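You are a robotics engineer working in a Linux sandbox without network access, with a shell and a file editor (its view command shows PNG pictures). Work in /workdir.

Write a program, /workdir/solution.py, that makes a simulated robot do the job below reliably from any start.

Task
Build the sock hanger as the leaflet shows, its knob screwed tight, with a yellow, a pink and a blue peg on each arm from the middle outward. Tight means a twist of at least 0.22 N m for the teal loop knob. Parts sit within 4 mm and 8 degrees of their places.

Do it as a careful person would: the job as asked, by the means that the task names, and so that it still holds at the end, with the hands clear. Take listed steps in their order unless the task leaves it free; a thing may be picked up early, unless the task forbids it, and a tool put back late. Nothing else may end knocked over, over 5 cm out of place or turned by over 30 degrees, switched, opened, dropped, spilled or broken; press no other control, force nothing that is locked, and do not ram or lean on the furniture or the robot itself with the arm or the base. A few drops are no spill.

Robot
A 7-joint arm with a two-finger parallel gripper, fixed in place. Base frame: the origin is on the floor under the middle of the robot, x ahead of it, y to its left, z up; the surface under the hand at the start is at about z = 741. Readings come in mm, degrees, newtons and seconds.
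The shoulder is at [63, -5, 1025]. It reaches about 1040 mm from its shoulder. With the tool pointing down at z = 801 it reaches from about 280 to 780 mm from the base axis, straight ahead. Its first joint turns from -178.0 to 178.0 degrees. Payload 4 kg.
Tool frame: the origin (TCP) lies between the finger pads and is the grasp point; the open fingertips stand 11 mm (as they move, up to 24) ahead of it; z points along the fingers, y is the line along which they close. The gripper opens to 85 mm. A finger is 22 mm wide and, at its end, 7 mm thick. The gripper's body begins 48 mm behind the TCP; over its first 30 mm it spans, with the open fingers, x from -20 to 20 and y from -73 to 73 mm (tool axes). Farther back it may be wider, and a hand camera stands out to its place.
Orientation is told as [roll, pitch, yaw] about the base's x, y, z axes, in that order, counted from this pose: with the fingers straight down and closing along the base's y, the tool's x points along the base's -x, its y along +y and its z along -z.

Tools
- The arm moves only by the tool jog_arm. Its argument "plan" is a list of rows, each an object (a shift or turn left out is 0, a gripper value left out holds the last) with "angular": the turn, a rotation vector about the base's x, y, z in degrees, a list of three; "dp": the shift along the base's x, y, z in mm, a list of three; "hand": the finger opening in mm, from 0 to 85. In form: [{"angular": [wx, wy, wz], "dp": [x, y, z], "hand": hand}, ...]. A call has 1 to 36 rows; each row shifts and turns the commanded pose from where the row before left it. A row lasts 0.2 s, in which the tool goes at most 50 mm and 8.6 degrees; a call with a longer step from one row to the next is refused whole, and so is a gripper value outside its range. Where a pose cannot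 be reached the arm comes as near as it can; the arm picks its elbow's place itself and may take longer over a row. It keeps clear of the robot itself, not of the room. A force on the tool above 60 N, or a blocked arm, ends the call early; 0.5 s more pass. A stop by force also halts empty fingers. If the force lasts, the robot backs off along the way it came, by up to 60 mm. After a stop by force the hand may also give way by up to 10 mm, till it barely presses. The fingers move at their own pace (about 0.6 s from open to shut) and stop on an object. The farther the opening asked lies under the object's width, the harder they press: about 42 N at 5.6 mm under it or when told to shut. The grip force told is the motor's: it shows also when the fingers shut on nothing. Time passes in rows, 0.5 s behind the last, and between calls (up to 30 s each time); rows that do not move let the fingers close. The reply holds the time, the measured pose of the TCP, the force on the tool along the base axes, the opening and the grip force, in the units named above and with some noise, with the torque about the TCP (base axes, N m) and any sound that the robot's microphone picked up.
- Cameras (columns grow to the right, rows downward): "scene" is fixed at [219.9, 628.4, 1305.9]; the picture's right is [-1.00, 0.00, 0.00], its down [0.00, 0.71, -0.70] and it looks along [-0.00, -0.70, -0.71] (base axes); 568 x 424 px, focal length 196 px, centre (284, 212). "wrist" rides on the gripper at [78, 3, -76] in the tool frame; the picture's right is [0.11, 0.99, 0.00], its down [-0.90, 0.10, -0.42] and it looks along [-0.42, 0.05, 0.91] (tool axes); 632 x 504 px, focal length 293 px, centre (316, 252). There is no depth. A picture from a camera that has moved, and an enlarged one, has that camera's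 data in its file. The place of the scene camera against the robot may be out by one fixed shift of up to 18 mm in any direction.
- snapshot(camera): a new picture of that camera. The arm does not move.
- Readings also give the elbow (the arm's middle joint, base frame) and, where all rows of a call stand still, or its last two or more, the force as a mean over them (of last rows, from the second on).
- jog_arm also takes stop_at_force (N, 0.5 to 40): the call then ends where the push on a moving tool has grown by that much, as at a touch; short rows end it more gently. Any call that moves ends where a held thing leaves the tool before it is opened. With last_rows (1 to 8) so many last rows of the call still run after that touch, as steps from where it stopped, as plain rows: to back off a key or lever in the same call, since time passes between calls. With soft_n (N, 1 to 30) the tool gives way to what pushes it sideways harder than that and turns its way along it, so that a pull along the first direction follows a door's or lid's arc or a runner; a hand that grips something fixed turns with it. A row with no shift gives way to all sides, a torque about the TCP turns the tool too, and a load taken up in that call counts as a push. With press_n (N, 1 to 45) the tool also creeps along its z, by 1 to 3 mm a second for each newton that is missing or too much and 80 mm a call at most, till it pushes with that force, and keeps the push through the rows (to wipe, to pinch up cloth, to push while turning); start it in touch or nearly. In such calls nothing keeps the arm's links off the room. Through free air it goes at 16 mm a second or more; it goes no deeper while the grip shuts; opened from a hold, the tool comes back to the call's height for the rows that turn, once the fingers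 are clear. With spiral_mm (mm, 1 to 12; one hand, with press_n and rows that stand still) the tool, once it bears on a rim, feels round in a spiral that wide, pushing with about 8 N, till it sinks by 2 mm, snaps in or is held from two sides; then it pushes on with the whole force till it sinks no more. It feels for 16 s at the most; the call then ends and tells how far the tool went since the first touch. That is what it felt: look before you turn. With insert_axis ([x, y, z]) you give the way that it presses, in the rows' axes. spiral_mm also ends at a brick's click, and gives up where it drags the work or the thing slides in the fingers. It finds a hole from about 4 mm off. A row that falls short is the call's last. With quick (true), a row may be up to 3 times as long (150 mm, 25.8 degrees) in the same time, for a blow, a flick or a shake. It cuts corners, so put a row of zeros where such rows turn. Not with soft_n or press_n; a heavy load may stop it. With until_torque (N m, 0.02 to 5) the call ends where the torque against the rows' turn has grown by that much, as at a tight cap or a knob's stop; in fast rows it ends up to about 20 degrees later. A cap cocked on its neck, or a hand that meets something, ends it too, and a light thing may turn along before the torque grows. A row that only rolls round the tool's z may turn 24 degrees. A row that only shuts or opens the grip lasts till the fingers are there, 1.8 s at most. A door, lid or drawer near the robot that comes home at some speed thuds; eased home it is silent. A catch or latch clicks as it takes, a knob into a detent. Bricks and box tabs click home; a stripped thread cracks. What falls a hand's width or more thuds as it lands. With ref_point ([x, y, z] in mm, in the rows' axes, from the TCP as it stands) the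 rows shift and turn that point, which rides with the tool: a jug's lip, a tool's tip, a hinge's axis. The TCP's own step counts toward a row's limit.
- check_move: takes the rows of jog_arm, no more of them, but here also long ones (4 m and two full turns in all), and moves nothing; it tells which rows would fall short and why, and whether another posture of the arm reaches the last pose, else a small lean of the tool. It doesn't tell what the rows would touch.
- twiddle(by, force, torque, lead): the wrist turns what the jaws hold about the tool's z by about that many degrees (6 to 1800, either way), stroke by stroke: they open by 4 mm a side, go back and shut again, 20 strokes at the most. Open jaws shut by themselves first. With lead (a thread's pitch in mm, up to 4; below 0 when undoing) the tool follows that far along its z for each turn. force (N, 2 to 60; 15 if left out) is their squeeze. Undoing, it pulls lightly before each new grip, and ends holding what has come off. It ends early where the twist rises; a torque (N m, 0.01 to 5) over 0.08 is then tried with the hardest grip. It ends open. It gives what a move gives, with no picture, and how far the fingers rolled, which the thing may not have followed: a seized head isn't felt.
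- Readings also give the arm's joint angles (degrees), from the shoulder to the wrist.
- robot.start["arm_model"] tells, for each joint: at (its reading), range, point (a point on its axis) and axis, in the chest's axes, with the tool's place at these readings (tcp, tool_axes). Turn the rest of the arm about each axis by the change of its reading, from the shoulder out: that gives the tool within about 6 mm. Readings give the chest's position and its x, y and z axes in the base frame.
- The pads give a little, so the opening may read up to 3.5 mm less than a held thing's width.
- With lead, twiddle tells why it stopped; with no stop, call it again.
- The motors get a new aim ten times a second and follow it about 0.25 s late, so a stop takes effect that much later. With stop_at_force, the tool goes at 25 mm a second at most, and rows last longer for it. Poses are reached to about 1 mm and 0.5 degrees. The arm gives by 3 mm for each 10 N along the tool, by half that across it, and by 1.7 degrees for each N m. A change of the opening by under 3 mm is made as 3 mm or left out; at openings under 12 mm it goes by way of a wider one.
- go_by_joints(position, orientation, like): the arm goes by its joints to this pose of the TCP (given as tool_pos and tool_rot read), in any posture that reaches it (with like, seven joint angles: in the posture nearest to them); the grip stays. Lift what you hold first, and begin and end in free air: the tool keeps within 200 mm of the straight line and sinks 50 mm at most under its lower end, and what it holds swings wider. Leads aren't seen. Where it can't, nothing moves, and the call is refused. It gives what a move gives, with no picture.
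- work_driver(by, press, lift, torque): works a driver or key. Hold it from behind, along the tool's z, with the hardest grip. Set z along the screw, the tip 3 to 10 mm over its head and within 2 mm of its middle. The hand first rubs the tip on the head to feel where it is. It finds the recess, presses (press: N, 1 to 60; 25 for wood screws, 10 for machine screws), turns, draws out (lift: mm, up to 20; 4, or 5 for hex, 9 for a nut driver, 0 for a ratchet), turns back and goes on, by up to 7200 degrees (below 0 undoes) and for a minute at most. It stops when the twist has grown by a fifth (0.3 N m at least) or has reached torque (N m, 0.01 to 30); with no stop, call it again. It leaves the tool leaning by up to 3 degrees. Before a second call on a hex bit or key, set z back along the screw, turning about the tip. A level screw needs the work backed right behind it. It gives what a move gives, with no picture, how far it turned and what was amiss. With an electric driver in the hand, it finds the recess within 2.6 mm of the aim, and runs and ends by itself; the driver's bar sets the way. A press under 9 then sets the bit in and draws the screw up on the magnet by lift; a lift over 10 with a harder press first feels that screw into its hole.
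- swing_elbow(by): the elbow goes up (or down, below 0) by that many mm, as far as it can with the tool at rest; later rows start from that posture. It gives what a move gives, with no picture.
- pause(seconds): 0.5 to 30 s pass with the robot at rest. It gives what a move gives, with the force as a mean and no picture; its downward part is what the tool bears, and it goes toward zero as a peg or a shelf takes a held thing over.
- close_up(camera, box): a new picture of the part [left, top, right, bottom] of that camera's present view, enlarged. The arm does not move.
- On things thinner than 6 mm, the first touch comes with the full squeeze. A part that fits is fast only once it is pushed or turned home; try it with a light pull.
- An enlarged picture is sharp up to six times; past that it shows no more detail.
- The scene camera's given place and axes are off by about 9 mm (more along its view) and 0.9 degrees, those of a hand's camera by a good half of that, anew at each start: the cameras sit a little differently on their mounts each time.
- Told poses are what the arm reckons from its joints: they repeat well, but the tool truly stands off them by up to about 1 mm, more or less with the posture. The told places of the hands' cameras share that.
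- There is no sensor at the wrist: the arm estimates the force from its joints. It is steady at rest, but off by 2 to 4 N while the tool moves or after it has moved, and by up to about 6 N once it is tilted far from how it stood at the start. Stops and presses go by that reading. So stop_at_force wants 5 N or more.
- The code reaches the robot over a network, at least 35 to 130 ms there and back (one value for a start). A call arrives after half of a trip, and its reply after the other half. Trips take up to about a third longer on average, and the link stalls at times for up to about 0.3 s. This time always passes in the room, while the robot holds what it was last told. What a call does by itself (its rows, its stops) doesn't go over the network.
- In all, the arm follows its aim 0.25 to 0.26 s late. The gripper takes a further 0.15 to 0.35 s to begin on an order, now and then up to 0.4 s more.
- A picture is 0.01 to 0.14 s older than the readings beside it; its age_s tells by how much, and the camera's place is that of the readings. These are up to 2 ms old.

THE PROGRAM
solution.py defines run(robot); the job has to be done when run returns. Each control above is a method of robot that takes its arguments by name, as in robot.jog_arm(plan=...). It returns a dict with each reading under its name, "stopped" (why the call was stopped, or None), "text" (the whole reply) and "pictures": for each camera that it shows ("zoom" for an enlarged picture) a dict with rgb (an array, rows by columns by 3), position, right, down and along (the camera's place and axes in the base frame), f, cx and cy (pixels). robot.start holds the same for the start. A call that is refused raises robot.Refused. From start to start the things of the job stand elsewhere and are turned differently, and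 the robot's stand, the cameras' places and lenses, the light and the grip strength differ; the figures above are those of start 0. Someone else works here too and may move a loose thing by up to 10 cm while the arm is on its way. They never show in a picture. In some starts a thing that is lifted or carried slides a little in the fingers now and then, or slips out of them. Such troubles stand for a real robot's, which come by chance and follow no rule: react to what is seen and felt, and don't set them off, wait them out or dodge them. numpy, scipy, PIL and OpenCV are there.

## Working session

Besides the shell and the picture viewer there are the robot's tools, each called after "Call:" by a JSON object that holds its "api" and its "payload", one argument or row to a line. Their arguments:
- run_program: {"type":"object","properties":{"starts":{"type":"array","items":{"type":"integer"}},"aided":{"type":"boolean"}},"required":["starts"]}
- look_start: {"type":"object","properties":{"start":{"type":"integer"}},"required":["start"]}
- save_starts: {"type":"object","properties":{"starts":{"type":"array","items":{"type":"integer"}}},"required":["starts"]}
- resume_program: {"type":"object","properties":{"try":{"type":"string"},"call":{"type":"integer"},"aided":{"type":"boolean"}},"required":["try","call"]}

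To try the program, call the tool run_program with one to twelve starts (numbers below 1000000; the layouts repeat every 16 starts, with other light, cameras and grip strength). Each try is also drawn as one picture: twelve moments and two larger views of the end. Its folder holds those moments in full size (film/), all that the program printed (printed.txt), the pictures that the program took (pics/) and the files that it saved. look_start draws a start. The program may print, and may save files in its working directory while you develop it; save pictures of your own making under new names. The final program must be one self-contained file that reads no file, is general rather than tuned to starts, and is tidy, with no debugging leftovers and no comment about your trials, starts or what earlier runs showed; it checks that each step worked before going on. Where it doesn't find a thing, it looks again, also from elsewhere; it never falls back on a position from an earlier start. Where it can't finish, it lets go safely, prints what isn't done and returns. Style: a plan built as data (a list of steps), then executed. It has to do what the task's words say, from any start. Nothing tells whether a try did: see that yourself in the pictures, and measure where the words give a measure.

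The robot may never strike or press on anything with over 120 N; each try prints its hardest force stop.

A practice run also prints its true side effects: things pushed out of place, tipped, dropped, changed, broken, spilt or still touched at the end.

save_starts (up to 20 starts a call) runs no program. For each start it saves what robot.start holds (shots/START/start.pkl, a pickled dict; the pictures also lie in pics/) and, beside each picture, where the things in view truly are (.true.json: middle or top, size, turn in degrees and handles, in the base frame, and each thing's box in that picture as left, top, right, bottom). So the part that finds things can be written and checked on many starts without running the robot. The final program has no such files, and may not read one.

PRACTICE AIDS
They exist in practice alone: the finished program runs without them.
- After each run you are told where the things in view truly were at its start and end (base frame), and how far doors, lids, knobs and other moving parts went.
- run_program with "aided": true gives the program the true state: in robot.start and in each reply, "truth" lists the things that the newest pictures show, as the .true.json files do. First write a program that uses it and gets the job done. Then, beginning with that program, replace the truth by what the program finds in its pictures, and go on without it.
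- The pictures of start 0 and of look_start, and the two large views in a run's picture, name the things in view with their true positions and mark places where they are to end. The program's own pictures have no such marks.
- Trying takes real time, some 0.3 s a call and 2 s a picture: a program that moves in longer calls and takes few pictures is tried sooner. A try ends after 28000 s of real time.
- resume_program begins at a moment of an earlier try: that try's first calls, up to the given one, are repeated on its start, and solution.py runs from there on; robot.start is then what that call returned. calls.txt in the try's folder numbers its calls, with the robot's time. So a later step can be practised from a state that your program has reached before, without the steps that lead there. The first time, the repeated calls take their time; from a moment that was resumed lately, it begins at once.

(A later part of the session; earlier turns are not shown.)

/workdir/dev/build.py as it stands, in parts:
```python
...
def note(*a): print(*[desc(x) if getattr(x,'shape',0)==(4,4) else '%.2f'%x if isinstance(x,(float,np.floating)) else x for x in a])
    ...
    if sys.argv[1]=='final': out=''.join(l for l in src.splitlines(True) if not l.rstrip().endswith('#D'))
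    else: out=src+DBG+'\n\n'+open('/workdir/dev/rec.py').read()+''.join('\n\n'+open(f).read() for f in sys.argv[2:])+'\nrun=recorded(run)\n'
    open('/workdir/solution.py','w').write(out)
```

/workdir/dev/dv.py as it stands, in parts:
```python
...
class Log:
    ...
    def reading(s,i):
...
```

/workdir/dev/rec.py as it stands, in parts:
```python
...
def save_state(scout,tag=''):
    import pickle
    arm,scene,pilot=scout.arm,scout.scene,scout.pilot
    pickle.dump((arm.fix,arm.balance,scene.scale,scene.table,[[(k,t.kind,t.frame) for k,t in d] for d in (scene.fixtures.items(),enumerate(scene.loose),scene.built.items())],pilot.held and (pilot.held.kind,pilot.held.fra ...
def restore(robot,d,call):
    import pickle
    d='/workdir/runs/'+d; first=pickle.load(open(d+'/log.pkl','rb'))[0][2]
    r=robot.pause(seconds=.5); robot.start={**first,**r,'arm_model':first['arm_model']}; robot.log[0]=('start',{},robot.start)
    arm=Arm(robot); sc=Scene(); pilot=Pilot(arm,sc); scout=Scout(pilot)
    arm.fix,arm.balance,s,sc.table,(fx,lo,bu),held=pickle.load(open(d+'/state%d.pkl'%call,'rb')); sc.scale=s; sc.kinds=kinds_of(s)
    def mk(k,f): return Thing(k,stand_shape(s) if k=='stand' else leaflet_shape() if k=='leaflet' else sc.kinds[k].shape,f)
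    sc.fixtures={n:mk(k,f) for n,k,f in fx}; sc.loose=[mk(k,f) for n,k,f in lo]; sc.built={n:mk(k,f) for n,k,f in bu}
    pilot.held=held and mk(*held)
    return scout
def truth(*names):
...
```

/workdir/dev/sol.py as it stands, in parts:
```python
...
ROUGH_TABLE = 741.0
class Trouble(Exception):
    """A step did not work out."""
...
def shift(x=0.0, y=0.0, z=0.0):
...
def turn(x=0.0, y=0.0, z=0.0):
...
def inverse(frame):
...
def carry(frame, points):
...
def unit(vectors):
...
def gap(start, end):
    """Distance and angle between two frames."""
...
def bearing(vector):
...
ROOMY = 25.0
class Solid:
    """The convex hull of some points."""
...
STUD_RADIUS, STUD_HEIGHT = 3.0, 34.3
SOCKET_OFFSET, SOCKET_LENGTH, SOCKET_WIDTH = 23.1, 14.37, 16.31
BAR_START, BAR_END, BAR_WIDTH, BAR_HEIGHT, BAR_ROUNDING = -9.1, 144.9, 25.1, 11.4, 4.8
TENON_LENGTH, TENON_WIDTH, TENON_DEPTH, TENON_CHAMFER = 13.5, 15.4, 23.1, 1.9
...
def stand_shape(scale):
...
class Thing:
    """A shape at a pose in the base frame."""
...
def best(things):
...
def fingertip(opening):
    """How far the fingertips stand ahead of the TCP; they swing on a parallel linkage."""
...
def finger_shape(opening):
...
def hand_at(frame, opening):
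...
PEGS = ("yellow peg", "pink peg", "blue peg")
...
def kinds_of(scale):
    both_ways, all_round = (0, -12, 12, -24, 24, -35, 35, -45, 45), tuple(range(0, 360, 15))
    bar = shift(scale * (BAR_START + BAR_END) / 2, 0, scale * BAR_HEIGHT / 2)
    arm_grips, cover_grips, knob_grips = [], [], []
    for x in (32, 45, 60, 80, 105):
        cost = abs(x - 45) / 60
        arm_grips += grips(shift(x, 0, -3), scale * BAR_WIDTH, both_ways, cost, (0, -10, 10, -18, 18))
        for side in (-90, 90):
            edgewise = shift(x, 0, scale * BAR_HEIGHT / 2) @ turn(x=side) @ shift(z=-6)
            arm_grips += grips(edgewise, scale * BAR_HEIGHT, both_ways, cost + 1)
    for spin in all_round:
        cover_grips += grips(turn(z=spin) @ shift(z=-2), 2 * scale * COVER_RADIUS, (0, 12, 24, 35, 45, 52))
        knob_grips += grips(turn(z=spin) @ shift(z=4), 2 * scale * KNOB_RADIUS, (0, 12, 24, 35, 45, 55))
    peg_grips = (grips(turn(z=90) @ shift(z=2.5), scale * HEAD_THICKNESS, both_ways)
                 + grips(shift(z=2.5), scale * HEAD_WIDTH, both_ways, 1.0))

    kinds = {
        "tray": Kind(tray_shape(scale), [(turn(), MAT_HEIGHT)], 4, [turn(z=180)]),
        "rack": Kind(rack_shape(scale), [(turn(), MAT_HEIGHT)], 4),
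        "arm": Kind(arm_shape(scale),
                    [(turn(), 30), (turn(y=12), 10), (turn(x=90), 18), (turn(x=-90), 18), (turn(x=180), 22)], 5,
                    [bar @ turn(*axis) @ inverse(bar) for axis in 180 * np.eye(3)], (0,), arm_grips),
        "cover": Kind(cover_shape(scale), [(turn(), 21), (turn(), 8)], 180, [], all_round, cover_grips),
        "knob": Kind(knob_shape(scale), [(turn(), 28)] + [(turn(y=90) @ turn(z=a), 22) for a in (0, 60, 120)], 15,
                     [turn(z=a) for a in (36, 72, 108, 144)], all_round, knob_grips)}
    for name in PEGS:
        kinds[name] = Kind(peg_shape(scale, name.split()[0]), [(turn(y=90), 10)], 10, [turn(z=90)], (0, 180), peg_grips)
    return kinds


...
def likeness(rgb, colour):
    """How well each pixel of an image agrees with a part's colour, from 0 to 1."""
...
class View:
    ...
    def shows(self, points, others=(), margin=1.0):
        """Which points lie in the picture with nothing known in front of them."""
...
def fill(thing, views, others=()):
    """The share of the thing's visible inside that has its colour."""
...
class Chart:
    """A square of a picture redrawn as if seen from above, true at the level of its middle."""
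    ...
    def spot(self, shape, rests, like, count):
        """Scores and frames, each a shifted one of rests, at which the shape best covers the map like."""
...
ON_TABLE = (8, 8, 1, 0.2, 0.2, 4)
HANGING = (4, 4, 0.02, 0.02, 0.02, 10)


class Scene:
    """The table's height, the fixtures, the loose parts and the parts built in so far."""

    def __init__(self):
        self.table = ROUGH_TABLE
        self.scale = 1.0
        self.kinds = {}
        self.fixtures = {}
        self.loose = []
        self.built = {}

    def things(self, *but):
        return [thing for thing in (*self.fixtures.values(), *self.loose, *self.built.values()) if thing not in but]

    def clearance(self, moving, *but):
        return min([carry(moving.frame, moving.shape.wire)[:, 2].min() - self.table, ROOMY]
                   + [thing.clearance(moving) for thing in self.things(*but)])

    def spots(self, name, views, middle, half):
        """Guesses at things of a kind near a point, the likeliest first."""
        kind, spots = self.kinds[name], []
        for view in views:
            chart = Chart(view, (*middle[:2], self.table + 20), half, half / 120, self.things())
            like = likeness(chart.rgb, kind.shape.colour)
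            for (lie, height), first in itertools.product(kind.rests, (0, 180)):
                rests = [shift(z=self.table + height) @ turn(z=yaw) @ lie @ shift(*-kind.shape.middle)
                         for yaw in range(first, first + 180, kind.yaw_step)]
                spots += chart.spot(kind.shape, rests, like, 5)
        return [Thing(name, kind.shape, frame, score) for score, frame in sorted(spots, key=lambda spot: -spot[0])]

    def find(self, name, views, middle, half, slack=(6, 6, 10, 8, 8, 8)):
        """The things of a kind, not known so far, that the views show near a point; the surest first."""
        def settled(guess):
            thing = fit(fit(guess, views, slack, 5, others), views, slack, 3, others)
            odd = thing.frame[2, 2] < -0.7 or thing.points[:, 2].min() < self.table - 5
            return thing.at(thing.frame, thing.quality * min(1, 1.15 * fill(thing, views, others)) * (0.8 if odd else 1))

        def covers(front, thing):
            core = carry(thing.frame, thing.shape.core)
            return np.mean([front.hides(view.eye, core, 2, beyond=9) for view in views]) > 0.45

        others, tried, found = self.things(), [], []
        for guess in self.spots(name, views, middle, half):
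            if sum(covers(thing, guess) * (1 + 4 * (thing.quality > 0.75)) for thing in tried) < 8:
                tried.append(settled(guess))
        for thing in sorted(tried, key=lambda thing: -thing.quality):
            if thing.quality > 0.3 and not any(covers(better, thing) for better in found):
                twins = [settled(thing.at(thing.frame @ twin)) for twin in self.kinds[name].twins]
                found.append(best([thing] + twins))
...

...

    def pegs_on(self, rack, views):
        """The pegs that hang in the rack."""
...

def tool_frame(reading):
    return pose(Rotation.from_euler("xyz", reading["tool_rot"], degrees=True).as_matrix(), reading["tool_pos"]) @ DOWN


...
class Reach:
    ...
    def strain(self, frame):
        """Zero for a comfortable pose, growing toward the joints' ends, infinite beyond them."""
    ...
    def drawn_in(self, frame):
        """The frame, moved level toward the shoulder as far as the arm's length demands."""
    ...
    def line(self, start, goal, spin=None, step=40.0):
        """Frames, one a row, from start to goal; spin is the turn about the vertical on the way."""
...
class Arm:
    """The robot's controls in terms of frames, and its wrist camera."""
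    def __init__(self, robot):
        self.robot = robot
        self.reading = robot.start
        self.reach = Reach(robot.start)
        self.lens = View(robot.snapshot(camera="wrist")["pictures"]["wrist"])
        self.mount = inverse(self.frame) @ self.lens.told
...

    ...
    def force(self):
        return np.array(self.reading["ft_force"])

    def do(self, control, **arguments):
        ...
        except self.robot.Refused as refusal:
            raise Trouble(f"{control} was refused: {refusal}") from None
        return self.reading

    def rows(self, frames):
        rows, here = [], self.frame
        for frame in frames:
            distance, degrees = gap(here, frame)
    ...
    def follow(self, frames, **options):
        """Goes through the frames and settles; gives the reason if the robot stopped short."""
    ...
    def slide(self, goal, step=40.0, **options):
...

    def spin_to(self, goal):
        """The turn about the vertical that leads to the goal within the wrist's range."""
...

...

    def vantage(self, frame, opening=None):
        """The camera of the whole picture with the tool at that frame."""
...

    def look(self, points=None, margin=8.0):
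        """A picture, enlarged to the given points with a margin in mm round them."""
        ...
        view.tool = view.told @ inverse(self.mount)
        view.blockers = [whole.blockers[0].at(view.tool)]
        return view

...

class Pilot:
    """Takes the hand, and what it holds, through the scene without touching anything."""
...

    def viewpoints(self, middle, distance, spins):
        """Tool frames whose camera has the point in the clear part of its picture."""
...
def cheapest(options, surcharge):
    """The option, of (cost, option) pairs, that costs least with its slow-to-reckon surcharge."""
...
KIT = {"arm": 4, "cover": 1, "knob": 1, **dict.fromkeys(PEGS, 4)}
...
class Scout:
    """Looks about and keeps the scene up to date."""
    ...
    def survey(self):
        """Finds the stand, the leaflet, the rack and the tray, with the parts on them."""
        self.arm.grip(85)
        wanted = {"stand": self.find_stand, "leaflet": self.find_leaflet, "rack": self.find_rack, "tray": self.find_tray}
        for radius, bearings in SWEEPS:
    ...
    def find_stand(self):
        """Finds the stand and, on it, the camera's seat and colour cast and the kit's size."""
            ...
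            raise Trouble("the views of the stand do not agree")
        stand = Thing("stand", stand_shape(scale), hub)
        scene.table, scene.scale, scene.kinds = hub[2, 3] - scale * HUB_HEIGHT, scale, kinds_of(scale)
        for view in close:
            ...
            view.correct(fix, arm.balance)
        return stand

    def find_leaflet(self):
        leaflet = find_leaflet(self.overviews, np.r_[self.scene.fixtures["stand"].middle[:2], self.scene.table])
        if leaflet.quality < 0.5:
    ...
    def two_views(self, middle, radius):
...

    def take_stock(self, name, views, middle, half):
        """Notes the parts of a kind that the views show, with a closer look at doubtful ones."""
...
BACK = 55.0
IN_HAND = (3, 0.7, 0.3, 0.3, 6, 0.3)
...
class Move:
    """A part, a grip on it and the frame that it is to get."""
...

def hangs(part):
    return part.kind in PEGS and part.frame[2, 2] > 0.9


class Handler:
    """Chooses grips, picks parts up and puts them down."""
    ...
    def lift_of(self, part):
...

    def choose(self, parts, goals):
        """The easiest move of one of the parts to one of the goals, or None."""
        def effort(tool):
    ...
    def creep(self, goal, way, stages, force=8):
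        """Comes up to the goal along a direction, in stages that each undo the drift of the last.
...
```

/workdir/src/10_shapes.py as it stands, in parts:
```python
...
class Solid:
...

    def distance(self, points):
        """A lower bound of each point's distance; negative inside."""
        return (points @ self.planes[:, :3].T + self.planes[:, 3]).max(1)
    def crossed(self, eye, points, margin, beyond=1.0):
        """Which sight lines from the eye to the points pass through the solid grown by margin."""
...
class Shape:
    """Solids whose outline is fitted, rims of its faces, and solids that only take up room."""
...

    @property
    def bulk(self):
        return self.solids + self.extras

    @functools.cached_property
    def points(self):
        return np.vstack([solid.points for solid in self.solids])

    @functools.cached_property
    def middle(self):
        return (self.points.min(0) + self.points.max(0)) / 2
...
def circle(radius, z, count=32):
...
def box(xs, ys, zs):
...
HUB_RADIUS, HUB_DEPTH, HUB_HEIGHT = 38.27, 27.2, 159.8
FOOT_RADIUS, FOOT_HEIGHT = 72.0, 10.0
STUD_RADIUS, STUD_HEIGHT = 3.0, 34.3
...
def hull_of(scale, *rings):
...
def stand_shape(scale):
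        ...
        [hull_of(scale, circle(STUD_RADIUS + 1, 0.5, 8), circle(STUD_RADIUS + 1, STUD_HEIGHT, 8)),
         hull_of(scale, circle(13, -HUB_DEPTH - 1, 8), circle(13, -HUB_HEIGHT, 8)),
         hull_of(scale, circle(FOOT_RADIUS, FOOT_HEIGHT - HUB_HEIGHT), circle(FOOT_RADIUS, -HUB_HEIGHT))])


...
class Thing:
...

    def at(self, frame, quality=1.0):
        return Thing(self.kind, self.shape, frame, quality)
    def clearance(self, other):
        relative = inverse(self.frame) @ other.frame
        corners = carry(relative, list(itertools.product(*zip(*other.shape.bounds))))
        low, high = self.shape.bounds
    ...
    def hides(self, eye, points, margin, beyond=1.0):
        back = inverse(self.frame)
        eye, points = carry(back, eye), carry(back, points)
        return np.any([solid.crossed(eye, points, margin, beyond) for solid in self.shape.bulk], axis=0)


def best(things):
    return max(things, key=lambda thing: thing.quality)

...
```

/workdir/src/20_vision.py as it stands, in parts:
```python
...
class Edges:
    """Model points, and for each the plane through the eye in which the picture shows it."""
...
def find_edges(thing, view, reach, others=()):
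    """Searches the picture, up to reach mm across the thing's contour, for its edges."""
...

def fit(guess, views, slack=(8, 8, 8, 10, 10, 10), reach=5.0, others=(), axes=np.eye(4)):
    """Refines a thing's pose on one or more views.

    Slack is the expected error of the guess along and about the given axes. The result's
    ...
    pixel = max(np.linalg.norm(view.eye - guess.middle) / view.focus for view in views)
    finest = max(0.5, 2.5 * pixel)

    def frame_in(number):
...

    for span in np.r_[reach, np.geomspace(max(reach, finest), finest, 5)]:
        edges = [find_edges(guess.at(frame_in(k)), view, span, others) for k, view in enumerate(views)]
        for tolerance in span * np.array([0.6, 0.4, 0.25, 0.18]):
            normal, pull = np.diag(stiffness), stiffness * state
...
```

```bash
cd /workdir && python3 - <<'EOF'
def sub(p,a,b,n=1):
    s=open(p).read(); assert a in s,(p,a); open(p,'w').write(s.replace(a,b) if n==0 else s.replace(a,b,n))
p='src/10_shapes.py'
sub(p,'FOOT_RADIUS, FOOT_HEIGHT = 72.0, 10.0','FOOT_RADIUS, FOOT_HEIGHT, POLE_RADIUS = 72.3, 11.1, 13.0')
sub(p,'''         hull_of(scale, circle(13, -HUB_DEPTH - 1, 8), circle(13, -HUB_HEIGHT, 8)),
         hull_of(scale, circle(FOOT_RADIUS, FOOT_HEIGHT - HUB_HEIGHT), circle(FOOT_RADIUS, -HUB_HEIGHT))])
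''','''         hull_of(scale, circle(POLE_RADIUS, -HUB_DEPTH - 1, 8), circle(POLE_RADIUS, -HUB_HEIGHT, 8))])


def foot_shape(scale):
    return Shape("white", [hull_of(scale, circle(FOOT_RADIUS, FOOT_HEIGHT, 48), circle(FOOT_RADIUS - 9, 0, 12))])
''')
sub(p,'''        back = inverse(self.frame)
        eye, points = carry(back, eye), carry(back, points)
        return np.any([solid.crossed(eye, points, margin, beyond) for solid in self.shape.bulk], axis=0)
''','''        back = inverse(self.frame)
        eye, points = carry(back, eye), carry(back, points)
        hidden = self.shape.case.crossed(eye, points, 2 * margin, beyond)
        if hidden.any():
            hidden[hidden] = np.any([solid.crossed(eye, points[hidden], margin, beyond) for solid in self.shape.bulk], 0)
        return hidden
''')
sub(p,'''    def distance(self, points):
        """How near''','''    @functools.cached_property
    def case(self):
        return box(*zip(*self.bounds))

    def distance(self, points):
        """How near''')
sub(p,'corners = carry(relative, list(itertools.product(*zip(*other.shape.bounds))))','corners = carry(relative, other.shape.case.points)')
sub(p,'''    def at(self, frame, quality=1.0):''','''    @property
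    def bottom(self):
        return carry(self.frame, self.shape.wire)[:, 2].min()

    @property
    def radius(self):
        return np.linalg.norm(self.shape.points - self.shape.middle, axis=1).max()

    def at(self, frame, quality=1.0):''')

p='src/20_vision.py'
sub(p,'''def fit(guess, views, slack=(8, 8, 8, 10, 10, 10), reach=5.0, others=(), axes=np.eye(4)):
    """Refines a thing's pose on one or more views.
''','''def joint_edges(things, view, reach, others):
    """The edges of several things, in the frame of the first."""
    found = [find_edges(thing, view, reach, [other for other in (*others, *things) if other is not thing])
             for thing in things]
    points = [carry(inverse(things[0].frame) @ thing.frame, edges.points) for thing, edges in zip(things, found)]
    return Edges(np.vstack(points), np.vstack([edges.planes for edges in found]),
                 np.concatenate([edges.weights for edges in found]))


def fit(guess, views, slack=(8, 8, 8, 10, 10, 10), reach=5.0, others=(), axes=np.eye(4), riders=()):
    """Refines the pose of a thing, and of the riders that move with it, on one or more views.
''')
sub(p,'finest = max(0.5, 2.5 * pixel)','finest = max(2.0 if riders else 0.5, 2.5 * pixel)')
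sub(p,'''    for span in np.r_[reach, np.geomspace(max(reach, finest), finest, 5)]:
        edges = [find_edges(guess.at(frame_in(k)), view, span, others) for k, view in enumerate(views)]
''','''    def things_in(number):
        return [thing.at(frame_in(number) @ inverse(guess.frame) @ thing.frame) for thing in (guess, *riders)]

    for span in np.r_[reach, np.geomspace(max(reach, finest), finest, 3 if riders else 5)]:
        edges = [joint_edges(things_in(k), view, span, others) for k, view in enumerate(views)]
''')
EOF
sed -n 1,60p runs/011_start9/out.txt | cut -c1-170; python3 -c "
import pickle;L=pickle.load(open('/workdir/runs/011_start0/log.pkl','rb'))
for i,(n,k,r) in enumerate(L):
    if r.get('stopped'): print(i,r['text'])
print(L[60][2]['text'])"
```

```text
[30] scale 103.73 table 730.72 fix [-1.7  2.6 -0.7 -0.1  0.2 -0.4]
[30] take arm [546.5 385.5 764.7  -0.3  -2.   19.5] grip [ 45.    0.   20.5 180.    0.   -0. ] 26.04 0.00 10
[33]   seen [-1.   0.3 -1.1 -0.1 -0.3  0. ] 0.99
[38]   shut 26.10 [-0.3 -0.  -0.8  0.1  0.2 -0.4] [ 0.2  0.4 -0.3]
[39]   lifted 26.10 [-1.2  0.  -0.9] None
[42]   held [-0.6 -0.2  0.8 -0.1  0.5  0.2] 1.00
[42]   host [0. 0. 0. 0. 0. 0.] 0.00
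[43]   err [-0.1  0.4 31.  -0.3 -0.  -0.1] [1.6 0.5 0.8]
[44]   held [-0. -0. -0. -0. -0.  0.] 0.99
[44]   host [ 0.1 -0.2 -0.  -0.  -0.   0. ] 0.27
[45]   err [ 0.7  0.1 27.3 -0.2 -0.1 -0. ] [ 1.2 -0.5  0.2]
[45] SAVED arm
[46]   at 24.96 [-0.5 -0.5 24.8  0.2 -0.1  0.5] [0.5 0.  0.5] None None
[47]   at 20.96 [-0.4 -0.1 20.5  0.3  0.2 -0. ] [ 1.9 -0.4  0. ] None None
[48]   at 15.96 [-0.4  0.1 16.1 -0.2  0.  -0.1] [ 0.7 -2.5  1. ] None None
[49]   at 3 [-0.5  0.1  4.1 -0.1  0.1 -0.2] [-0.1 -2.3  0.7] None None
[50]   at 0 [-0.6 -0.3 -0.1  0.3  0.   0.1] [-3.1 -4.   1.7] None None
[53]   result [ 0.1 -0.2  0.5  0.   2.2 -0.1] 0.88 0.86 [-0.  -0.1 -0.4 -0.   0.1  0. ]
[53] take arm [512.3 534.6 768.5  -0.3  -0.1  -4.9] grip [ 39.9   0.   22.9 180.   24.  180. ] 26.04 0.28 10
[56]   seen [-0.2  0.2 -0.2  0.   0.1 -0.1] 0.72
[61]   shut 26.10 [-0.  -0.3  0.1  0.3  0.4  0.1] [-1.  -0.5  0.8]
[62]   lifted 26.10 [ 1.2  0.1 -0.6] None
[66]   held [ 0.4  0.2  0.1 -0.2 -0.1 -0. ] 1.00
[66]   host [ 0.1  0.5  0.  -0.   0.  -0.1] 1.00
[67]   err [ 0.4  0.  30.3 -0.1 -0.3 -0.2] [ 1.5 -0.9  0.2]
[68]   held [-0.   0.   0.1 -0.   0.  -0. ] 0.99
[68]   host [-0.   0.4  0.  -0.   0.  -0.1] 1.00
[69]   err [ 0.3 -0.4 27.  -0.1  0.3  0.3] [ 1.2 -0.6 -0.1]
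[69] SAVED arm
[70]   at 24.96 [-0.5  0.3 25.5 -0.2 -0.1 -0.2] [ 0.4  0.  -2.6] None None
[71]   at 20.96 [ 0.7 -0.4 20.1  0.3 -0.3  0.3] [-0.3  1.  -2. ] None None
[72]   at 15.96 [ 0.5 -0.2 16.3 -0.2  0.1 -0.2] [-1.7  2.3 -0.3] None None
[73]   at 3 [ 0.6  0.4  2.6 -0.2  0.1 -0.1] [-0.6  1.   0.5] None None
[74]   at 0 [ 0.6  0.   0.4 -0.1  0.2  0.3] [-2.1  1.2  1.6] None None
[77]   result [ 1.4  0.  -0.2 -0.   2.   0. ] 1.00 0.91 [ 0.2  0.5  0.1 -0.3 -0.  -0. ]
[77] take arm [513.4 472.5 768.6  -0.3  -0.1   3.3] grip [ 39.9   0.   22.9 180.   24.  180. ] 26.04 0.28 10
[81]   seen [-0.  -0.  -0.2  0.1  0.2 -0.1] 0.70
[86]   shut 26.10 [-0.5 -0.2  0.   0.3 -0.1  0.2] [-0.1  0.7 -1.3]
[87]   lifted 26.10 [-0.3 -0.4 -1.1] None
[90]   held [ 0.2  0.   0.1  0.  -0.1  0.1] 1.00
[90]   host [-0.5 -0.4  0.  -0.   0.  -0. ] 0.99
[91]   err [-0.1 -0.  31.7  0.3  0.1 -0. ] [0.6 0.3 0.1]
[92]   held [-0.  -0.   0.1  0.   0.1  0. ] 0.99
[92]   host [-0.4 -0.3  0.  -0.   0.  -0.1] 1.00
[93]   err [ 0.3 -0.6 26.9 -0.2 -0.2  0.1] [ 1.7  0.2 -0.8]
[93] SAVED arm
[94]   at 24.96 [ 0.1  0.1 25.   0.   0.  -0.4] [ 1.4  0.6 -1.5] None None
[95]   at 20.96 [ 0.   0.  20.7  0.   0.   0.2] [ 0.8 -0.1 -0.7] None None
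[96]   at 15.96 [ 0.1 -0.1 16.7  0.   0.   0.2] [ 0.5  0.1 -0.2] None None
[97]   at 3 [ 0.3  0.   2.1  0.   0.  -0.3] [-0.7  0.2 -0.1] None None
[98]   at 0 [ 0.   0.   0.3  0.  -0.1 -0.2] [-1.7 -2.   0.6] None None
[101]   result [1.1 0.5 0.2 0.3 2.  0.1] 1.00 0.89 [-0.1 -0.1  0.6 -0.  -0.1 -0.2]
[101] take arm [608.3 567.1 765.   -0.5  13.6 101.8] grip [ 37.8   4.4  22.2 167.9 -34.4   6.9] 26.04 1.60 10
[104]   seen [ 0.3  1.  -0.1  0.1  0.1  0.1] 0.94
[109]   shut 27.70 [-0.2  0.3 -0.4  0.  -0.1  0. ] [ 1.3  0.  -0.1]
[110]   lifted 27.70 [ 2.1 -1.2 -0.1] None
[113]   held [-0.1  0.6 -0.3 -0.2 -0.1  0.5] 0.95
[113]   host [0. 0. 0. 0. 0. 0.] 0.00
[114]   err [ 0.2  0.2 31.1 -0.  -0.2  0. ] [ 0.4 -0.9 -1.2]
[115]   held [-0.   0.   0.  -0.2 -0.   0. ] 0.95
122 time: 223.9
tool_pos: [494.1, 123.5, 926.5]
tool_rot: [0.0, -12.1, -76.8]
ft_force: [-0.1, -0.1, 3.3]
mean force: [-0.16, 0.53, 6.71]
wrist_torque: [-0.02, 0.02, 0.15]
opening: 25.2
grasp_force: 41.6
joint angles: [13.0, 28.6, -16.1, 94.7, 22.0, 62.5, 64.7]
elbow: [255.9, 39.9, 1395.3]
joints allow a turn about the tool's z of: [320.0, -150.0]
chest position: [0.1, -0.0, 1024.8]
chest axes: [[1.0, 0.0, 0.0], [0.0, 1.0, 0.0], [0.0, 0.0, 1.0]]
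stopped in row 5: the force on the tool changed by as much as was asked; the commanded pose now lies on the row's line, as far along as the tool got
time: 122.2
tool_pos: [488.9, 525.8, 817.4]
tool_rot: [0.0, -12.0, -12.9]
ft_force: [2.3, -0.9, 2.5]
mean force: [2.4, -1.0, 2.21]
wrist_torque: [0.11, 0.53, 0.02]
opening: 45.1
grasp_force: 0.0
joint angles: [46.5, 61.9, -25.3, 52.3, 36.3, 68.4, 95.0]
elbow: [319.0, 264.0, 1226.0]
joints allow a turn about the tool's z of: [300.0, -90.0]
chest position: [0.1, -0.0, 1024.8]
chest axes: [[1.0, 0.0, 0.0], [0.0, 1.0, 0.0], [0.0, 0.0, 1.0]]
```

```bash
cd /workdir && cat > dev/ed.py <<'EOF'
def sub(p,a,b,n=1):
    import glob
    p=glob.glob('/workdir/src/%s*'%p)[0] if isinstance(p,int) else p
    s=open(p).read(); assert a in s,(p,a); open(p,'w').write(s.replace(a,b) if n==0 else s.replace(a,b,n))
def between(p,a,b,new):
    import glob
    p=glob.glob('/workdir/src/%s*'%p)[0] if isinstance(p,int) else p
    s=open(p).read(); i=s.index(a); j=s.index(b,i) if b else len(s); open(p,'w').write(s[:i]+new+s[j:])
EOF
PYTHONPATH=dev python3 - <<'EOF'
from ed import *
between(30,'class Scene:','    def spots(','''class Scene:
    """The table's height, the fixtures, the loose parts and the hanger as far as it is built."""

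    def __init__(self):
        self.table = ROUGH_TABLE
        self.scale = 1.0
        self.kinds = {}
        self.fixtures = {}
        self.loose = []
        self.hanger = {}

    @property
    def stand(self):
        return self.hanger["stand"]

    def things(self, *but):
        return [thing for thing in (*self.fixtures.values(), *self.loose, *self.hanger.values()) if thing not in but]

    def clearance(self, moving, *but):
        return min([moving.bottom - self.table, ROOMY] + [thing.clearance(moving) for thing in self.things(*but)])

    def refit(self, thing, views, slack, reach=4.0):
        """The thing as the views show it, with a quality that also counts its colour."""
        others = self.things(thing)
        seen = fit(thing, views, slack, reach, others)
        return seen.at(seen.frame, seen.quality * min(1, 1.15 * fill(seen, views, others)))

    def hanger_at(self, frame):
        return [thing.at(frame @ inverse(self.stand.frame) @ thing.frame) for thing in self.hanger.values()]

    def fit_hanger(self, frame, views):
        stand, *riders = self.hanger_at(frame)
        return fit(stand, views, STANDING, 5, self.things(*self.hanger.values()), riders=riders)

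    def move_hanger(self, frame):
        for thing, moved in zip(self.hanger.values(), self.hanger_at(frame)):
            thing.frame = moved.frame

    def find_hanger(self, views):
        """The stand, wherever near its last place the views show it with what it carries."""
        stand, frames = self.stand, []
        bars = [Solid(carry(inverse(stand.frame) @ thing.frame, thing.shape.solids[0].points))
                for thing in self.hanger.values() if thing.kind == "arm"]
        shape = Shape("teal", bars) if bars else stand.shape
        for view in views:
            chart = Chart(view, stand.frame[:3, 3], 320, 2.5)
            like = likeness(chart.rgb, "teal") if bars else chart.rgb.min(2) / 128
            rests = [stand.frame @ turn(z=yaw) for yaw in range(0, 360, 5)]
            frames += [frame for _, frame in chart.spot(shape, rests, like, 5)]
        found = best(self.fit_hanger(frame, views) for frame in frames + [stand.frame])
        twins = [self.fit_hanger(found.frame @ turn(z=yaw), views) for yaw in (0, 90, 180, 270)]
        return max(twins, key=lambda twin: twin.quality - gap(twin.frame, stand.frame)[1] / 1500)

''')
sub(30,'HANGING = (4, 4, 0.02, 0.02, 0.02, 10)','HANGING = (4, 4, 0.02, 0.02, 0.02, 10)\nSTANDING = (5, 5, 0.02, 0.01, 0.01, 3)')
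sub(30,'''            thing = fit(fit(guess, views, slack, 5, others), views, slack, 3, others)
            odd = thing.frame[2, 2] < -0.7 or thing.points[:, 2].min() < self.table - 5
            return thing.at(thing.frame, thing.quality * min(1, 1.15 * fill(thing, views, others)) * (0.8 if odd else 1))
''','''            thing = self.refit(self.refit(guess, views, slack, 5), views, slack, 3)
            odd = thing.frame[2, 2] < -0.7 or thing.bottom < self.table - 5
            return thing.at(thing.frame, thing.quality * (0.8 if odd else 1))
''')
sub(30,'others, tried, found = self.things(), [], []','tried, found = [], []')

# arm
sub(40,'''        self.reading = robot.start
''','''        self.reading = robot.start
        self.held = None
''')
sub(40,'''        return np.array(self.reading["ft_force"])
''','''        return np.array(self.reading.get("mean force", self.reading["ft_force"]))

    def load(self, frame):
        """What the fingers hold, as a list, with the tool at that frame."""
        return [self.held.at(frame @ self.held.frame)] if self.held else []
''')
sub(40,''' from None
        return self.reading
''',''' from None
        if self.held and self.opening < EMPTY:
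            lost, self.held = self.held, None
            raise Trouble(f"the {lost.kind} slipped out of the fingers")
        return self.reading
''')
sub(40,'def tool_frame(','EMPTY = 4.0\n\n\ndef tool_frame(')
sub(40,'''    def spin_to(self, goal):''','''    def creep(self, goal, force=7.0):
        """Moves slowly to the goal; tells whether it got there without meeting anything."""
        way, free = unit((goal - self.frame)[:3, 3]), self.force
        for _ in range(2):
            if not self.slide(goal, 5, stop_at_force=force):
                return True
            note("  creep stop", gap(self.frame, goal), free, self.force, self.reading["ft_force"])  #D
            if (free - self.force) @ way > 0.7 * force:
                break
        return False

    def spin_to(self, goal):''')
between(40,'    def vantage(','    def look(','''    def vantage(self, frame):
        """The camera of the whole picture with the tool at that frame."""
        view = copy.copy(self.lens)
        view.frame = frame @ self.mount @ self.fix
        view.blockers = [Thing("fingers", finger_shape(round(self.opening)), frame)] + self.load(frame)
        return view

''')
sub(40,'view.blockers = [whole.blockers[0].at(view.tool)]','view.blockers = self.vantage(view.tool).blockers')

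# pilot
between(50,'class Pilot:','    def viewpoints(','''CRUISE = 255.0


class Pilot:
    """Takes the hand, and what it holds, through the scene without touching anything."""

    def __init__(self, arm, scene):
        self.arm, self.scene, self.reach = arm, scene, arm.reach

    def moving(self, frame):
        return [hand_at(frame, self.arm.opening)] + self.arm.load(frame)

    def room(self, frame):
        return min(self.scene.clearance(thing) for thing in self.moving(frame))

    def path(self, *corners, spin=None):
        legs = (self.reach.line(start, end, spin) for start, end in zip(corners, corners[1:]))
        return [corners[0]] + [self.reach.drawn_in(frame) for frame in itertools.chain(*legs)]

    def risk(self, frames):
        """Zero for a way that is easy on the joints and keeps well clear, infinite for one that may touch."""
        ends = [(frame[:3, 3], self.room(frame)) for frame in (frames[0], frames[-1])]
        squeeze = 0
        for frame in itertools.chain(*(self.reach.line(a, b, step=14) for a, b in zip(frames, frames[1:]))):
            room = self.room(frame)
            needed, wished = (min(most, *(there - 2 + slope * np.linalg.norm(frame[:3, 3] - end) for end, there in ends))
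                              for most, slope in ((4, 0.01), (22, 0.2)))
            if room < needed:
                return np.inf
            squeeze = max(squeeze, wished - room)
        return squeeze / 8 + 2 * any(self.reach.strain(frame) == np.inf for frame in frames[3:])

    def safest(self, paths):
        path = cheapest([(rank / 10, frames) for rank, frames in enumerate(paths)], self.risk)
        if not path:
            raise Trouble("there is no clear way for the hand")
        return path

    def climb(self, start):
        """The way from a frame up to where all that moves is higher than the hanger."""
        rise = self.scene.table + CRUISE - min(thing.bottom for thing in self.moving(start))
        if rise < 5:
            return [start]
        heading = bearing(-start[:3, 2])
        steps = [np.zeros(3), -50 * start[:3, 2]]
        steps += [carry(turn(z=heading + side), (length, 0, 5)) for length in (45, 90) for side in (0, -60, 60, -120, 120, 180)]
        return self.safest(self.path(start, shift(*step) @ start, shift(*step[:2], max(rise, step[2])) @ start)
                           for step in steps)

    def go(self, frames):
        if len(frames) > 1:
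            stopped = self.arm.follow(frames[1:])
            if stopped:
                raise Trouble(f"the arm was stopped: {stopped}")
            distance, degrees = gap(self.arm.frame, frames[-1])
            if distance > 15 or degrees > 4:
                raise Trouble("the arm does not get where it is sent")

    def rise(self):
        self.go(self.climb(self.arm.frame))

    def hover(self, goal):
        """Goes to a safe height over the goal."""
        self.rise()
        start, end = self.arm.frame, self.climb(goal)[-1]
        spin, paths = self.arm.spin_to(end), []
        for extra in (0, 40, 80, 130, 180):
            up, over = (self.reach.drawn_in(shift(z=extra) @ frame) for frame in (start, end))
            paths.append(self.path(start, up)[:-1] + self.path(up, over, spin=spin) + self.path(over, end)[1:])
        self.go(self.safest(paths))

    def travel(self, goal):
        descent = self.climb(goal)[::-1]
        distance, degrees = gap(self.arm.frame, descent[0])
        if distance > 5 or degrees > 2:
            self.hover(goal)
        self.go(descent)

''')

# scout
sub(60,'''        wanted = {"stand": self.find_stand, "leaflet"''','''        wanted = {"leaflet"''')
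sub(60,'''            try:
                for name''','''            try:
                if not self.scene.hanger:
                    self.find_stand()
                for name''')
sub(60,'''        stand = Thing("stand", stand_shape(scale), hub)
''','''        scene.hanger = {"stand": Thing("stand", stand_shape(scale), hub),
                        "foot": Thing("foot", foot_shape(scale), hub @ shift(z=-scale * HUB_HEIGHT))}
''')
sub(60,'''        return stand
''','')
sub(60,'self.scene.fixtures["stand"].middle','self.scene.stand.middle')
between(60,'    def take_stock(',None,'''    def missing(self, name):
        return KIT[name] - sum(thing.kind == name for thing in self.scene.things() + self.arm.load(self.arm.frame))

    def take_stock(self, name, views, middle, half):
        """Notes the parts of a kind that the views show, with a closer look at doubtful ones."""
        scene = self.scene
        for part in scene.find(name, views, middle, half):
            if not self.missing(name):
                break
            if part.quality < 0.8:
                closer = self.two_views(part.middle, part.radius + 15)
                part = best([part] + scene.find(name, closer, part.middle, part.radius + 40))
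            note("stock", name, part.frame, part.quality)  #D
            if part.quality > 0.6:
                scene.loose.append(part)

    def restock(self, near):
        """Looks round a point, then elsewhere, till every part of the kit is accounted for."""
        scene = self.scene
        around = [near + offset for offset in circle(210, 0, 6)]
        for place in [near, scene.stand.middle, scene.fixtures["tray"].middle, scene.fixtures["rack"].middle] + around:
            middle = np.r_[place[:2], scene.table + 20]
            try:
                views = self.two_views(middle, 170)
            except Trouble:
                continue
            for part in list(scene.loose):
                core, others = carry(part.frame, part.shape.core), scene.things(part)
                if not hangs(part) and all(view.shows(core, others).mean() > 0.5 for view in views):
                    seen = scene.refit(part, views, (6, 6, 6, 6, 6, 6))
                    part.frame = seen.frame
                    if seen.quality < 0.6:
                        scene.loose.remove(part)
            scene.loose += [peg for peg in scene.pegs_on(scene.fixtures["rack"], views) if self.missing(peg.kind)
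                            and all(np.linalg.norm(peg.middle - part.middle) > 15 for part in scene.loose)]
            for name in filter(self.missing, KIT):
                self.take_stock(name, views, middle, 200)
            if not any(map(self.missing, KIT)):
                return

    def check_hanger(self, glance=False):
        """Makes sure of where the hanger stands; tells whether it has been moved.

        A glance is skipped where the camera has no good view of it.
        """
        scene, before = self.scene, self.scene.stand.frame
        points = np.vstack([carry(thing.frame, thing.shape.case.points) for thing in scene.hanger.values()])
        if glance and self.arm.vantage(self.arm.frame).shows(scene.hanger["foot"].points).mean() < 0.6:
            return False
        seen = scene.fit_hanger(before, [self.arm.look(points)])
        note("  hanger", inverse(before) @ seen.frame, seen.quality)  #D
        if seen.quality > 0.6 and glance:
            return False
        for _ in range(2):
            if seen.quality < 0.6:
                seen = scene.find_hanger(self.two_views(before[:3, 3], 260))
                note("  hanger sought", inverse(before) @ seen.frame, seen.quality)  #D
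        if seen.quality < 0.5:
            raise Trouble("the stand is not in sight")
        scene.move_hanger(seen.frame)
        return max(gap(before, seen.frame)) > 3
''')
between(70,'def hangs(','class Handler','')
sub(30,'class Scene:','''def hangs(part):
    return part.kind in PEGS and part.frame[2, 2] > 0.9


class Scene:''')
between(70,'    def choose(',None,'''    def effort(self, tool):
        low = self.arm.reach.strain(tool)
        return max(low, self.arm.reach.strain(shift(z=60) @ tool)) if low < np.inf else low

    def choose(self, parts, goals):
        """The easiest move of one of the parts to one of the goals, or None."""
        def surcharge(move):
            gaps = play(move.part, move.grip)
            return (10 - gaps) / 6 + self.drop(move) / 10 if gaps else np.inf

        play, options = functools.cache(self.play), []
        for part in parts:
            for grip in self.scene.kinds[part.kind].grips:
                cost = grip.cost + self.effort(part.frame @ grip.frame)
                if cost < np.inf:
                    options += [(cost + self.effort(goal @ grip.frame), Move(part, grip, goal)) for goal in goals]
        return cheapest(options, surcharge)

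    def reach_for(self, part, grip, slack):
        """Brings the open fingers round a part, after a last look at it."""
        arm, play = self.arm, self.play(part, grip)
        near = arm.reach.drawn_in(part.frame @ grip.frame @ shift(z=-BACK))
        self.pilot.rise()
        arm.grip(grip.width + 2 * play)
        self.pilot.hover(near)
        if self.scout.check_hanger(glance=True):
            raise Trouble("the stand has been moved")
        self.pilot.travel(near)
        seen = self.scene.refit(part, [arm.look(part.points, 15)], slack)
        note("  seen", inverse(part.frame) @ seen.frame, seen.quality)  #D
        if seen.quality < 0.5:
            raise Trouble(f"the {part.kind} is no longer where it was")
        part.frame = seen.frame
        tool = part.frame @ grip.frame
        arm.slide(tool @ shift(z=-32))
        if not all(arm.creep(tool @ shift(z=-left)) for left in (18, 4, 0)) and gap(arm.frame, tool)[0] > 3:
            self.back_off()
            raise Trouble(f"the fingers met something on their way to the {part.kind}")

    def take(self, move):
        arm, part, grip = self.arm, move.part, move.grip
        note("take", part.kind, part.frame, "grip", grip.frame, grip.width, grip.cost, self.play(part, grip))  #D
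        self.reach_for(part, grip, HANGING if hangs(part) else (5, 5, 0.3, 1, 1, 5))
        arm.grip(0)
        note("  shut", arm.opening, inverse(part.frame @ grip.frame) @ arm.frame, arm.force)  #D
        self.scene.loose.remove(part)
        if abs(arm.opening - grip.width) > 4:
            self.let_go(max(arm.opening, grip.width))
            raise Trouble(f"the fingers did not get the {part.kind}")
        arm.held = part.at(inverse(arm.frame) @ part.frame)
        arm.held.frame[1, 3] = inverse(grip.frame)[1, 3]
        arm.slide(shift(z=self.lift_of(part)) @ arm.frame, 10)
        note("  lifted", arm.opening, arm.force, arm.reading["stopped"])  #D

    def view_held(self, points=np.zeros((0, 3))):
        """Measures how the part sits in the fingers, in a picture that also shows the points."""
        arm = self.arm
        view = arm.look(np.vstack([arm.load(arm.frame)[0].points, points]))
        held = view.blockers.pop()
        pads = view.tool @ shift(z=fingertip(arm.opening) - 7)
        seen = best(fit(held.at(pads @ turn(y=tilt) @ inverse(pads) @ held.frame), [view], IN_HAND, 3,
                        self.scene.things(), view.tool) for tilt in (0, -6, 6))
        note("  held", inverse(held.frame) @ seen.frame, seen.quality)  #D
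        view.blockers.append(seen)
        arm.held = held.at(inverse(view.tool) @ seen.frame)
        return view

    def back_off(self):
        self.arm.slide(self.arm.reach.drawn_in(self.arm.frame @ shift(z=-BACK)), 15)

    def let_go(self, width):
        self.arm.held = None
        self.arm.grip(width + 10)
        self.back_off()

    def insert(self, move, host, depth):
        """Lines the held part up over its goal on the host, by the camera, and lowers it in."""
        def tool(height):
            return shift(z=height) @ host.frame @ seat @ inverse(arm.held.frame)

        arm, scene, seat = self.arm, self.scene, inverse(host.frame) @ move.goal
        self.pilot.hover(tool(depth + 14))
        while self.scout.check_hanger():
            self.pilot.hover(tool(depth + 14))
        drop = self.drop(Move(move.part, move.grip, host.frame @ seat))
        if drop + self.effort(tool(0)) == np.inf:
            raise Trouble("the grip no longer suits the stand's place")
        self.pilot.travel(tool(depth + 14))
        for height in (7, 3):
            view = self.view_held(carry(host.frame @ seat, circle(40, 0)))
            if host is scene.stand:
                seen = scene.fit_hanger(host.frame, [view])
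                note("  host", inverse(host.frame) @ seen.frame, seen.quality)  #D
                if seen.quality > 0.6:
                    scene.move_hanger(seen.frame)
            else:
                seen = scene.refit(host, [view], (3, 3, 0.1, 0.2, 0.2, 2))
                note("  host", inverse(host.frame) @ seen.frame, seen.quality)  #D
                if seen.quality > 0.6:
                    host.frame = seen.frame
            arm.slide(tool(depth + height), 5)
        for height in sorted({max(drop, height) for height in (depth + 1, depth - 3, depth - 8, drop + 3, drop)}, reverse=True):
            free = arm.creep(tool(height))
            note("  at", height, inverse(host.frame @ seat) @ arm.frame @ arm.held.frame, arm.force, free, arm.reading.get("sound"))  #D
            if not free:
                break
''')
EOF
python3 - <<'EOF'
s=open('/workdir/dev/rec.py').read()
s=s.replace('scene.built','scene.hanger').replace('sc.built','sc.hanger').replace('pilot.held','arm.held').replace("if k=='stand' else","if k=='stand' else foot_shape(s) if k=='foot' else")
open('/workdir/dev/rec.py','w').write(s)
EOF
cat > dev/x_phys.py <<'EOF'
def run(robot):
    arm=Arm(robot); scene=Scene(); pilot=Pilot(arm,scene); scout=Scout(pilot); H=Handler(scout)
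    scout.survey(); s=scene.scale
    note('scale',s*100,'table',scene.table,'fix',arm.fix)
    stand=scene.stand
    def fitin(kind,host,rels,E,last=False):
        for _ in range(3):
            save_state(scout,kind)
            try:
                spins=scene.kinds[kind].spins
                parts=[t for t in scene.loose if t.kind==kind]; parts=[t for t in parts if t.frame[2,2]<.7] or parts
                goals={k:[host.frame@rel@turn(z=a) for a in spins] for k,rel in rels.items() if k not in scene.hanger}
                m=H.choose(parts,sum(goals.values(),[])); key=[k for k,g in goals.items() if any(x is m.goal for x in g)][0]; rel=inverse(host.frame)@m.goal
                H.take(m); H.insert(m,host,E); break
            except Trouble as e:
                note(e)
                if arm.held: raise
                scout.restock(arm.frame[:3,3])
        p=arm.load(arm.frame)[0]
        if last: save_state(scout,'on stud'); arm.look(p.points,30); truth('knob','stand','cover')
        H.let_go(m.grip.width); scene.hanger[key]=p
        v=arm.look(p.points,20); q=scene.refit(p,[v],(3,3,2,3,3,3)); note('  result',inverse(host.frame@rel)@q.frame,q.quality)
        if q.quality>.6: p.frame=q.frame
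        if last: truth('knob'); save_state(scout,'released')
    for k in range(4): fitin('arm',stand,{'arm %d'%(k+1):turn(z=90*k)@shift(s*SOCKET_OFFSET) for k in range(4)},s*TENON_DEPTH)
    fitin('cover',stand,{'cover':shift(z=s*BAR_HEIGHT+2)},s*(STUD_HEIGHT-BAR_HEIGHT)-2)
    fitin('knob',stand,{'knob':shift(z=s*STUD_HEIGHT-9)},9,True)
EOF
python3 dev/build.py dev dev/x_phys.py
```

```text
(no output)
```

Call:
{"api": "run_program", "payload": {
  "starts": [0,4,9],
  "aided": true
}}

```text
start 0: the program ran to its end; ended at 387 s after 225 calls; force stops 0; side effects: none; picture: runs/013_start0/film.png
truly, at the start (base frame, mm): sock hanger stand middle [478.0, 185.0, 838.0], turned -121.0 degrees; teal hanger arm middle [538.0, 578.0, 772.0], turned 1.0 degrees; teal hanger arm middle [517.0, 518.0, 772.0], turned -13.0 degrees; teal hanger arm middle [515.0, 463.0, 772.0], turned 0.0 degrees; teal hanger arm middle [493.0, 413.0, 772.0], turned -13.0 degrees; white hub cover middle [664.0, 506.0, 763.0], turned 47.0 degrees; teal loop knob middle [637.0, 412.0, 773.0], turned 55.0 degrees; yellow hanging peg middle [563.0, -141.0, 790.0], turned 71.0 degrees; yellow hanging peg middle [392.0, -140.0, 790.0], turned -116.0 degrees; yellow hanging peg middle [499.0, -71.0, 790.0], turned 73.0 degrees; yellow hanging peg middle [591.0, -49.0, 790.0], turned 73.0 degrees; pink hanging peg middle [420.0, -47.0, 790.0], turned -103.0 degrees; pink hanging peg middle [549.0, -187.0, 790.0], turned 73.0 degrees; pink hanging peg middle [406.0, -94.0, 790.0], turned 66.0 degrees; pink hanging peg middle [513.0, -25.0, 790.0], turned 73.0 degrees; blue hanging peg middle [470.0, -163.0, 790.0], turned 74.0 degrees
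truly, at the end (base frame, mm): sock hanger stand middle [478.0, 185.0, 838.0], turned -121.0 degrees; teal hanger arm middle [456.0, 274.0, 893.0], turned 104.0 degrees; teal hanger arm middle [389.0, 164.0, 893.0], turned -166.0 degrees; teal hanger arm middle [500.0, 97.0, 893.0], turned -76.0 degrees; teal hanger arm middle [566.0, 207.0, 893.0], turned 14.0 degrees; white hub cover middle [478.0, 185.0, 918.0], turned -102.0 degrees; teal loop knob middle [478.0, 185.0, 950.0], turned -163.0 degrees; yellow hanging peg middle [563.0, -141.0, 790.0], turned 71.0 degrees; yellow hanging peg middle [392.0, -140.0, 790.0], turned -116.0 degrees; yellow hanging peg middle [499.0, -71.0, 790.0], turned 73.0 degrees; pink hanging peg middle [420.0, -47.0, 790.0], turned -103.0 degrees; pink hanging peg middle [549.0, -187.0, 790.0], turned 73.0 degrees; pink hanging peg middle [406.0, -94.0, 790.0], turned 66.0 degrees; pink hanging peg middle [513.0, -25.0, 790.0], turned 73.0 degrees; blue hanging peg middle [470.0, -163.0, 790.0], turned 74.0 degrees; blue hanging peg middle [485.0, -117.0, 790.0], turned 73.0 degrees

start 4: the program ran to its end; ended at 39 s after 23 calls; force stops 0; side effects: none; picture: runs/013_start4/film.png
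truly, at the start (base frame, mm): sock hanger stand middle [628.0, 326.0, 848.0], turned 115.0 degrees; teal hanger arm middle [595.0, 648.0, 780.0], turned 0.0 degrees; teal hanger arm middle [588.0, 601.0, 780.0], turned -6.0 degrees; teal hanger arm middle [590.0, 539.0, 780.0], turned 0.0 degrees; teal hanger arm middle [579.0, 486.0, 780.0], turned -2.0 degrees; white hub cover middle [732.0, 597.0, 771.0], turned -101.0 degrees; teal loop knob middle [729.0, 496.0, 782.0], turned -85.0 degrees; yellow hanging peg middle [696.0, -48.0, 799.0], turned 84.0 degrees; yellow hanging peg middle [526.0, -78.0, 799.0], turned -106.0 degrees; yellow hanging peg middle [619.0, 9.0, 799.0], turned 84.0 degrees; yellow hanging peg middle [706.0, 48.0, 799.0], turned 87.0 degrees; pink hanging peg middle [536.0, 19.0, 799.0], turned 84.0 degrees; pink hanging peg middle [690.0, -97.0, 799.0], turned 84.0 degrees; pink hanging peg middle [531.0, -30.0, 799.0], turned 84.0 degrees; pink hanging peg middle [624.0, 58.0, 799.0], turned -105.0 degrees; blue hanging peg middle [608.0, -87.0, 799.0], turned -99.0 degrees
truly, at the end (base frame, mm): sock hanger stand middle [628.0, 326.0, 848.0], turned 115.0 degrees; teal hanger arm middle [595.0, 648.0, 780.0], turned 0.0 degrees; teal hanger arm middle [588.0, 601.0, 780.0], turned -6.0 degrees; teal hanger arm middle [590.0, 539.0, 780.0], turned 0.0 degrees; teal hanger arm middle [579.0, 486.0, 780.0], turned -2.0 degrees; white hub cover middle [732.0, 597.0, 771.0], turned -101.0 degrees; teal loop knob middle [729.0, 496.0, 782.0], turned -85.0 degrees; yellow hanging peg middle [526.0, -78.0, 799.0], turned -106.0 degrees; yellow hanging peg middle [706.0, 48.0, 799.0], turned 87.0 degrees; pink hanging peg middle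 [531.0, -30.0, 799.0], turned 84.0 degrees; pink hanging peg middle [624.0, 58.0, 799.0], turned -105.0 degrees; blue hanging peg middle [701.0, 0.0, 799.0], turned -93.0 degrees; blue hanging peg middle [542.0, 67.0, 799.0], turned 84.0 degrees
CRASH

start 9: the program ran to its end; ended at 395 s after 228 calls; force stops 0; side effects: none; picture: runs/013_start9/film.png
truly, at the start (base frame, mm): sock hanger stand middle [545.0, 180.0, 829.0], turned 30.0 degrees; teal hanger arm middle [582.0, 606.0, 745.0], turned -10.0 degrees; teal hanger arm middle [541.0, 536.0, 762.0], turned -6.0 degrees; teal hanger arm middle [526.0, 482.0, 762.0], turned -17.0 degrees; teal hanger arm middle [522.0, 403.0, 757.0], turned 1.0 degrees; white hub cover middle [680.0, 510.0, 753.0], turned 0.0 degrees; teal loop knob middle [661.0, 411.0, 763.0], turned 48.0 degrees; yellow hanging peg middle [729.0, -46.0, 780.0], turned 97.0 degrees; yellow hanging peg middle [585.0, -139.0, 780.0], turned -65.0 degrees; yellow hanging peg middle [636.0, -23.0, 780.0], turned -83.0 degrees; yellow hanging peg middle [701.0, 47.0, 780.0], turned 105.0 degrees; pink hanging peg middle [557.0, -46.0, 780.0], turned 97.0 degrees; pink hanging peg middle [742.0, -92.0, 780.0], turned 106.0 degrees; pink hanging peg middle [571.0, -92.0, 780.0], turned -71.0 degrees; pink hanging peg middle [623.0, 24.0, 780.0], turned 106.0 degrees; blue hanging peg middle [664.0, -116.0, 780.0], turned 106.0 degrees
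truly, at the end (base frame, mm): sock hanger stand middle [545.0, 180.0, 829.0], turned 30.0 degrees; teal hanger arm middle [634.0, 157.0, 884.0], turned -15.0 degrees; teal hanger arm middle [457.0, 203.0, 884.0], turned 165.0 degrees; teal hanger arm middle [523.0, 92.0, 884.0], turned -105.0 degrees; teal hanger arm middle [569.0, 268.0, 884.0], turned 75.0 degrees; white hub cover middle [546.0, 180.0, 909.0], turned -104.0 degrees; teal loop knob middle [545.0, 180.0, 941.0], turned -106.0 degrees; yellow hanging peg middle [729.0, -46.0, 780.0], turned 97.0 degrees; yellow hanging peg middle [585.0, -139.0, 780.0], turned -65.0 degrees; yellow hanging peg middle [636.0, -23.0, 780.0], turned -83.0 degrees; yellow hanging peg middle [701.0, 47.0, 780.0], turned 105.0 degrees; pink hanging peg middle [557.0, -46.0, 780.0], turned 97.0 degrees; pink hanging peg middle [742.0, -92.0, 780.0], turned 106.0 degrees; pink hanging peg middle [571.0, -92.0, 780.0], turned -71.0 degrees; pink hanging peg middle [623.0, 24.0, 780.0], turned 106.0 degrees; blue hanging peg middle [664.0, -116.0, 780.0], turned 106.0 degrees
```

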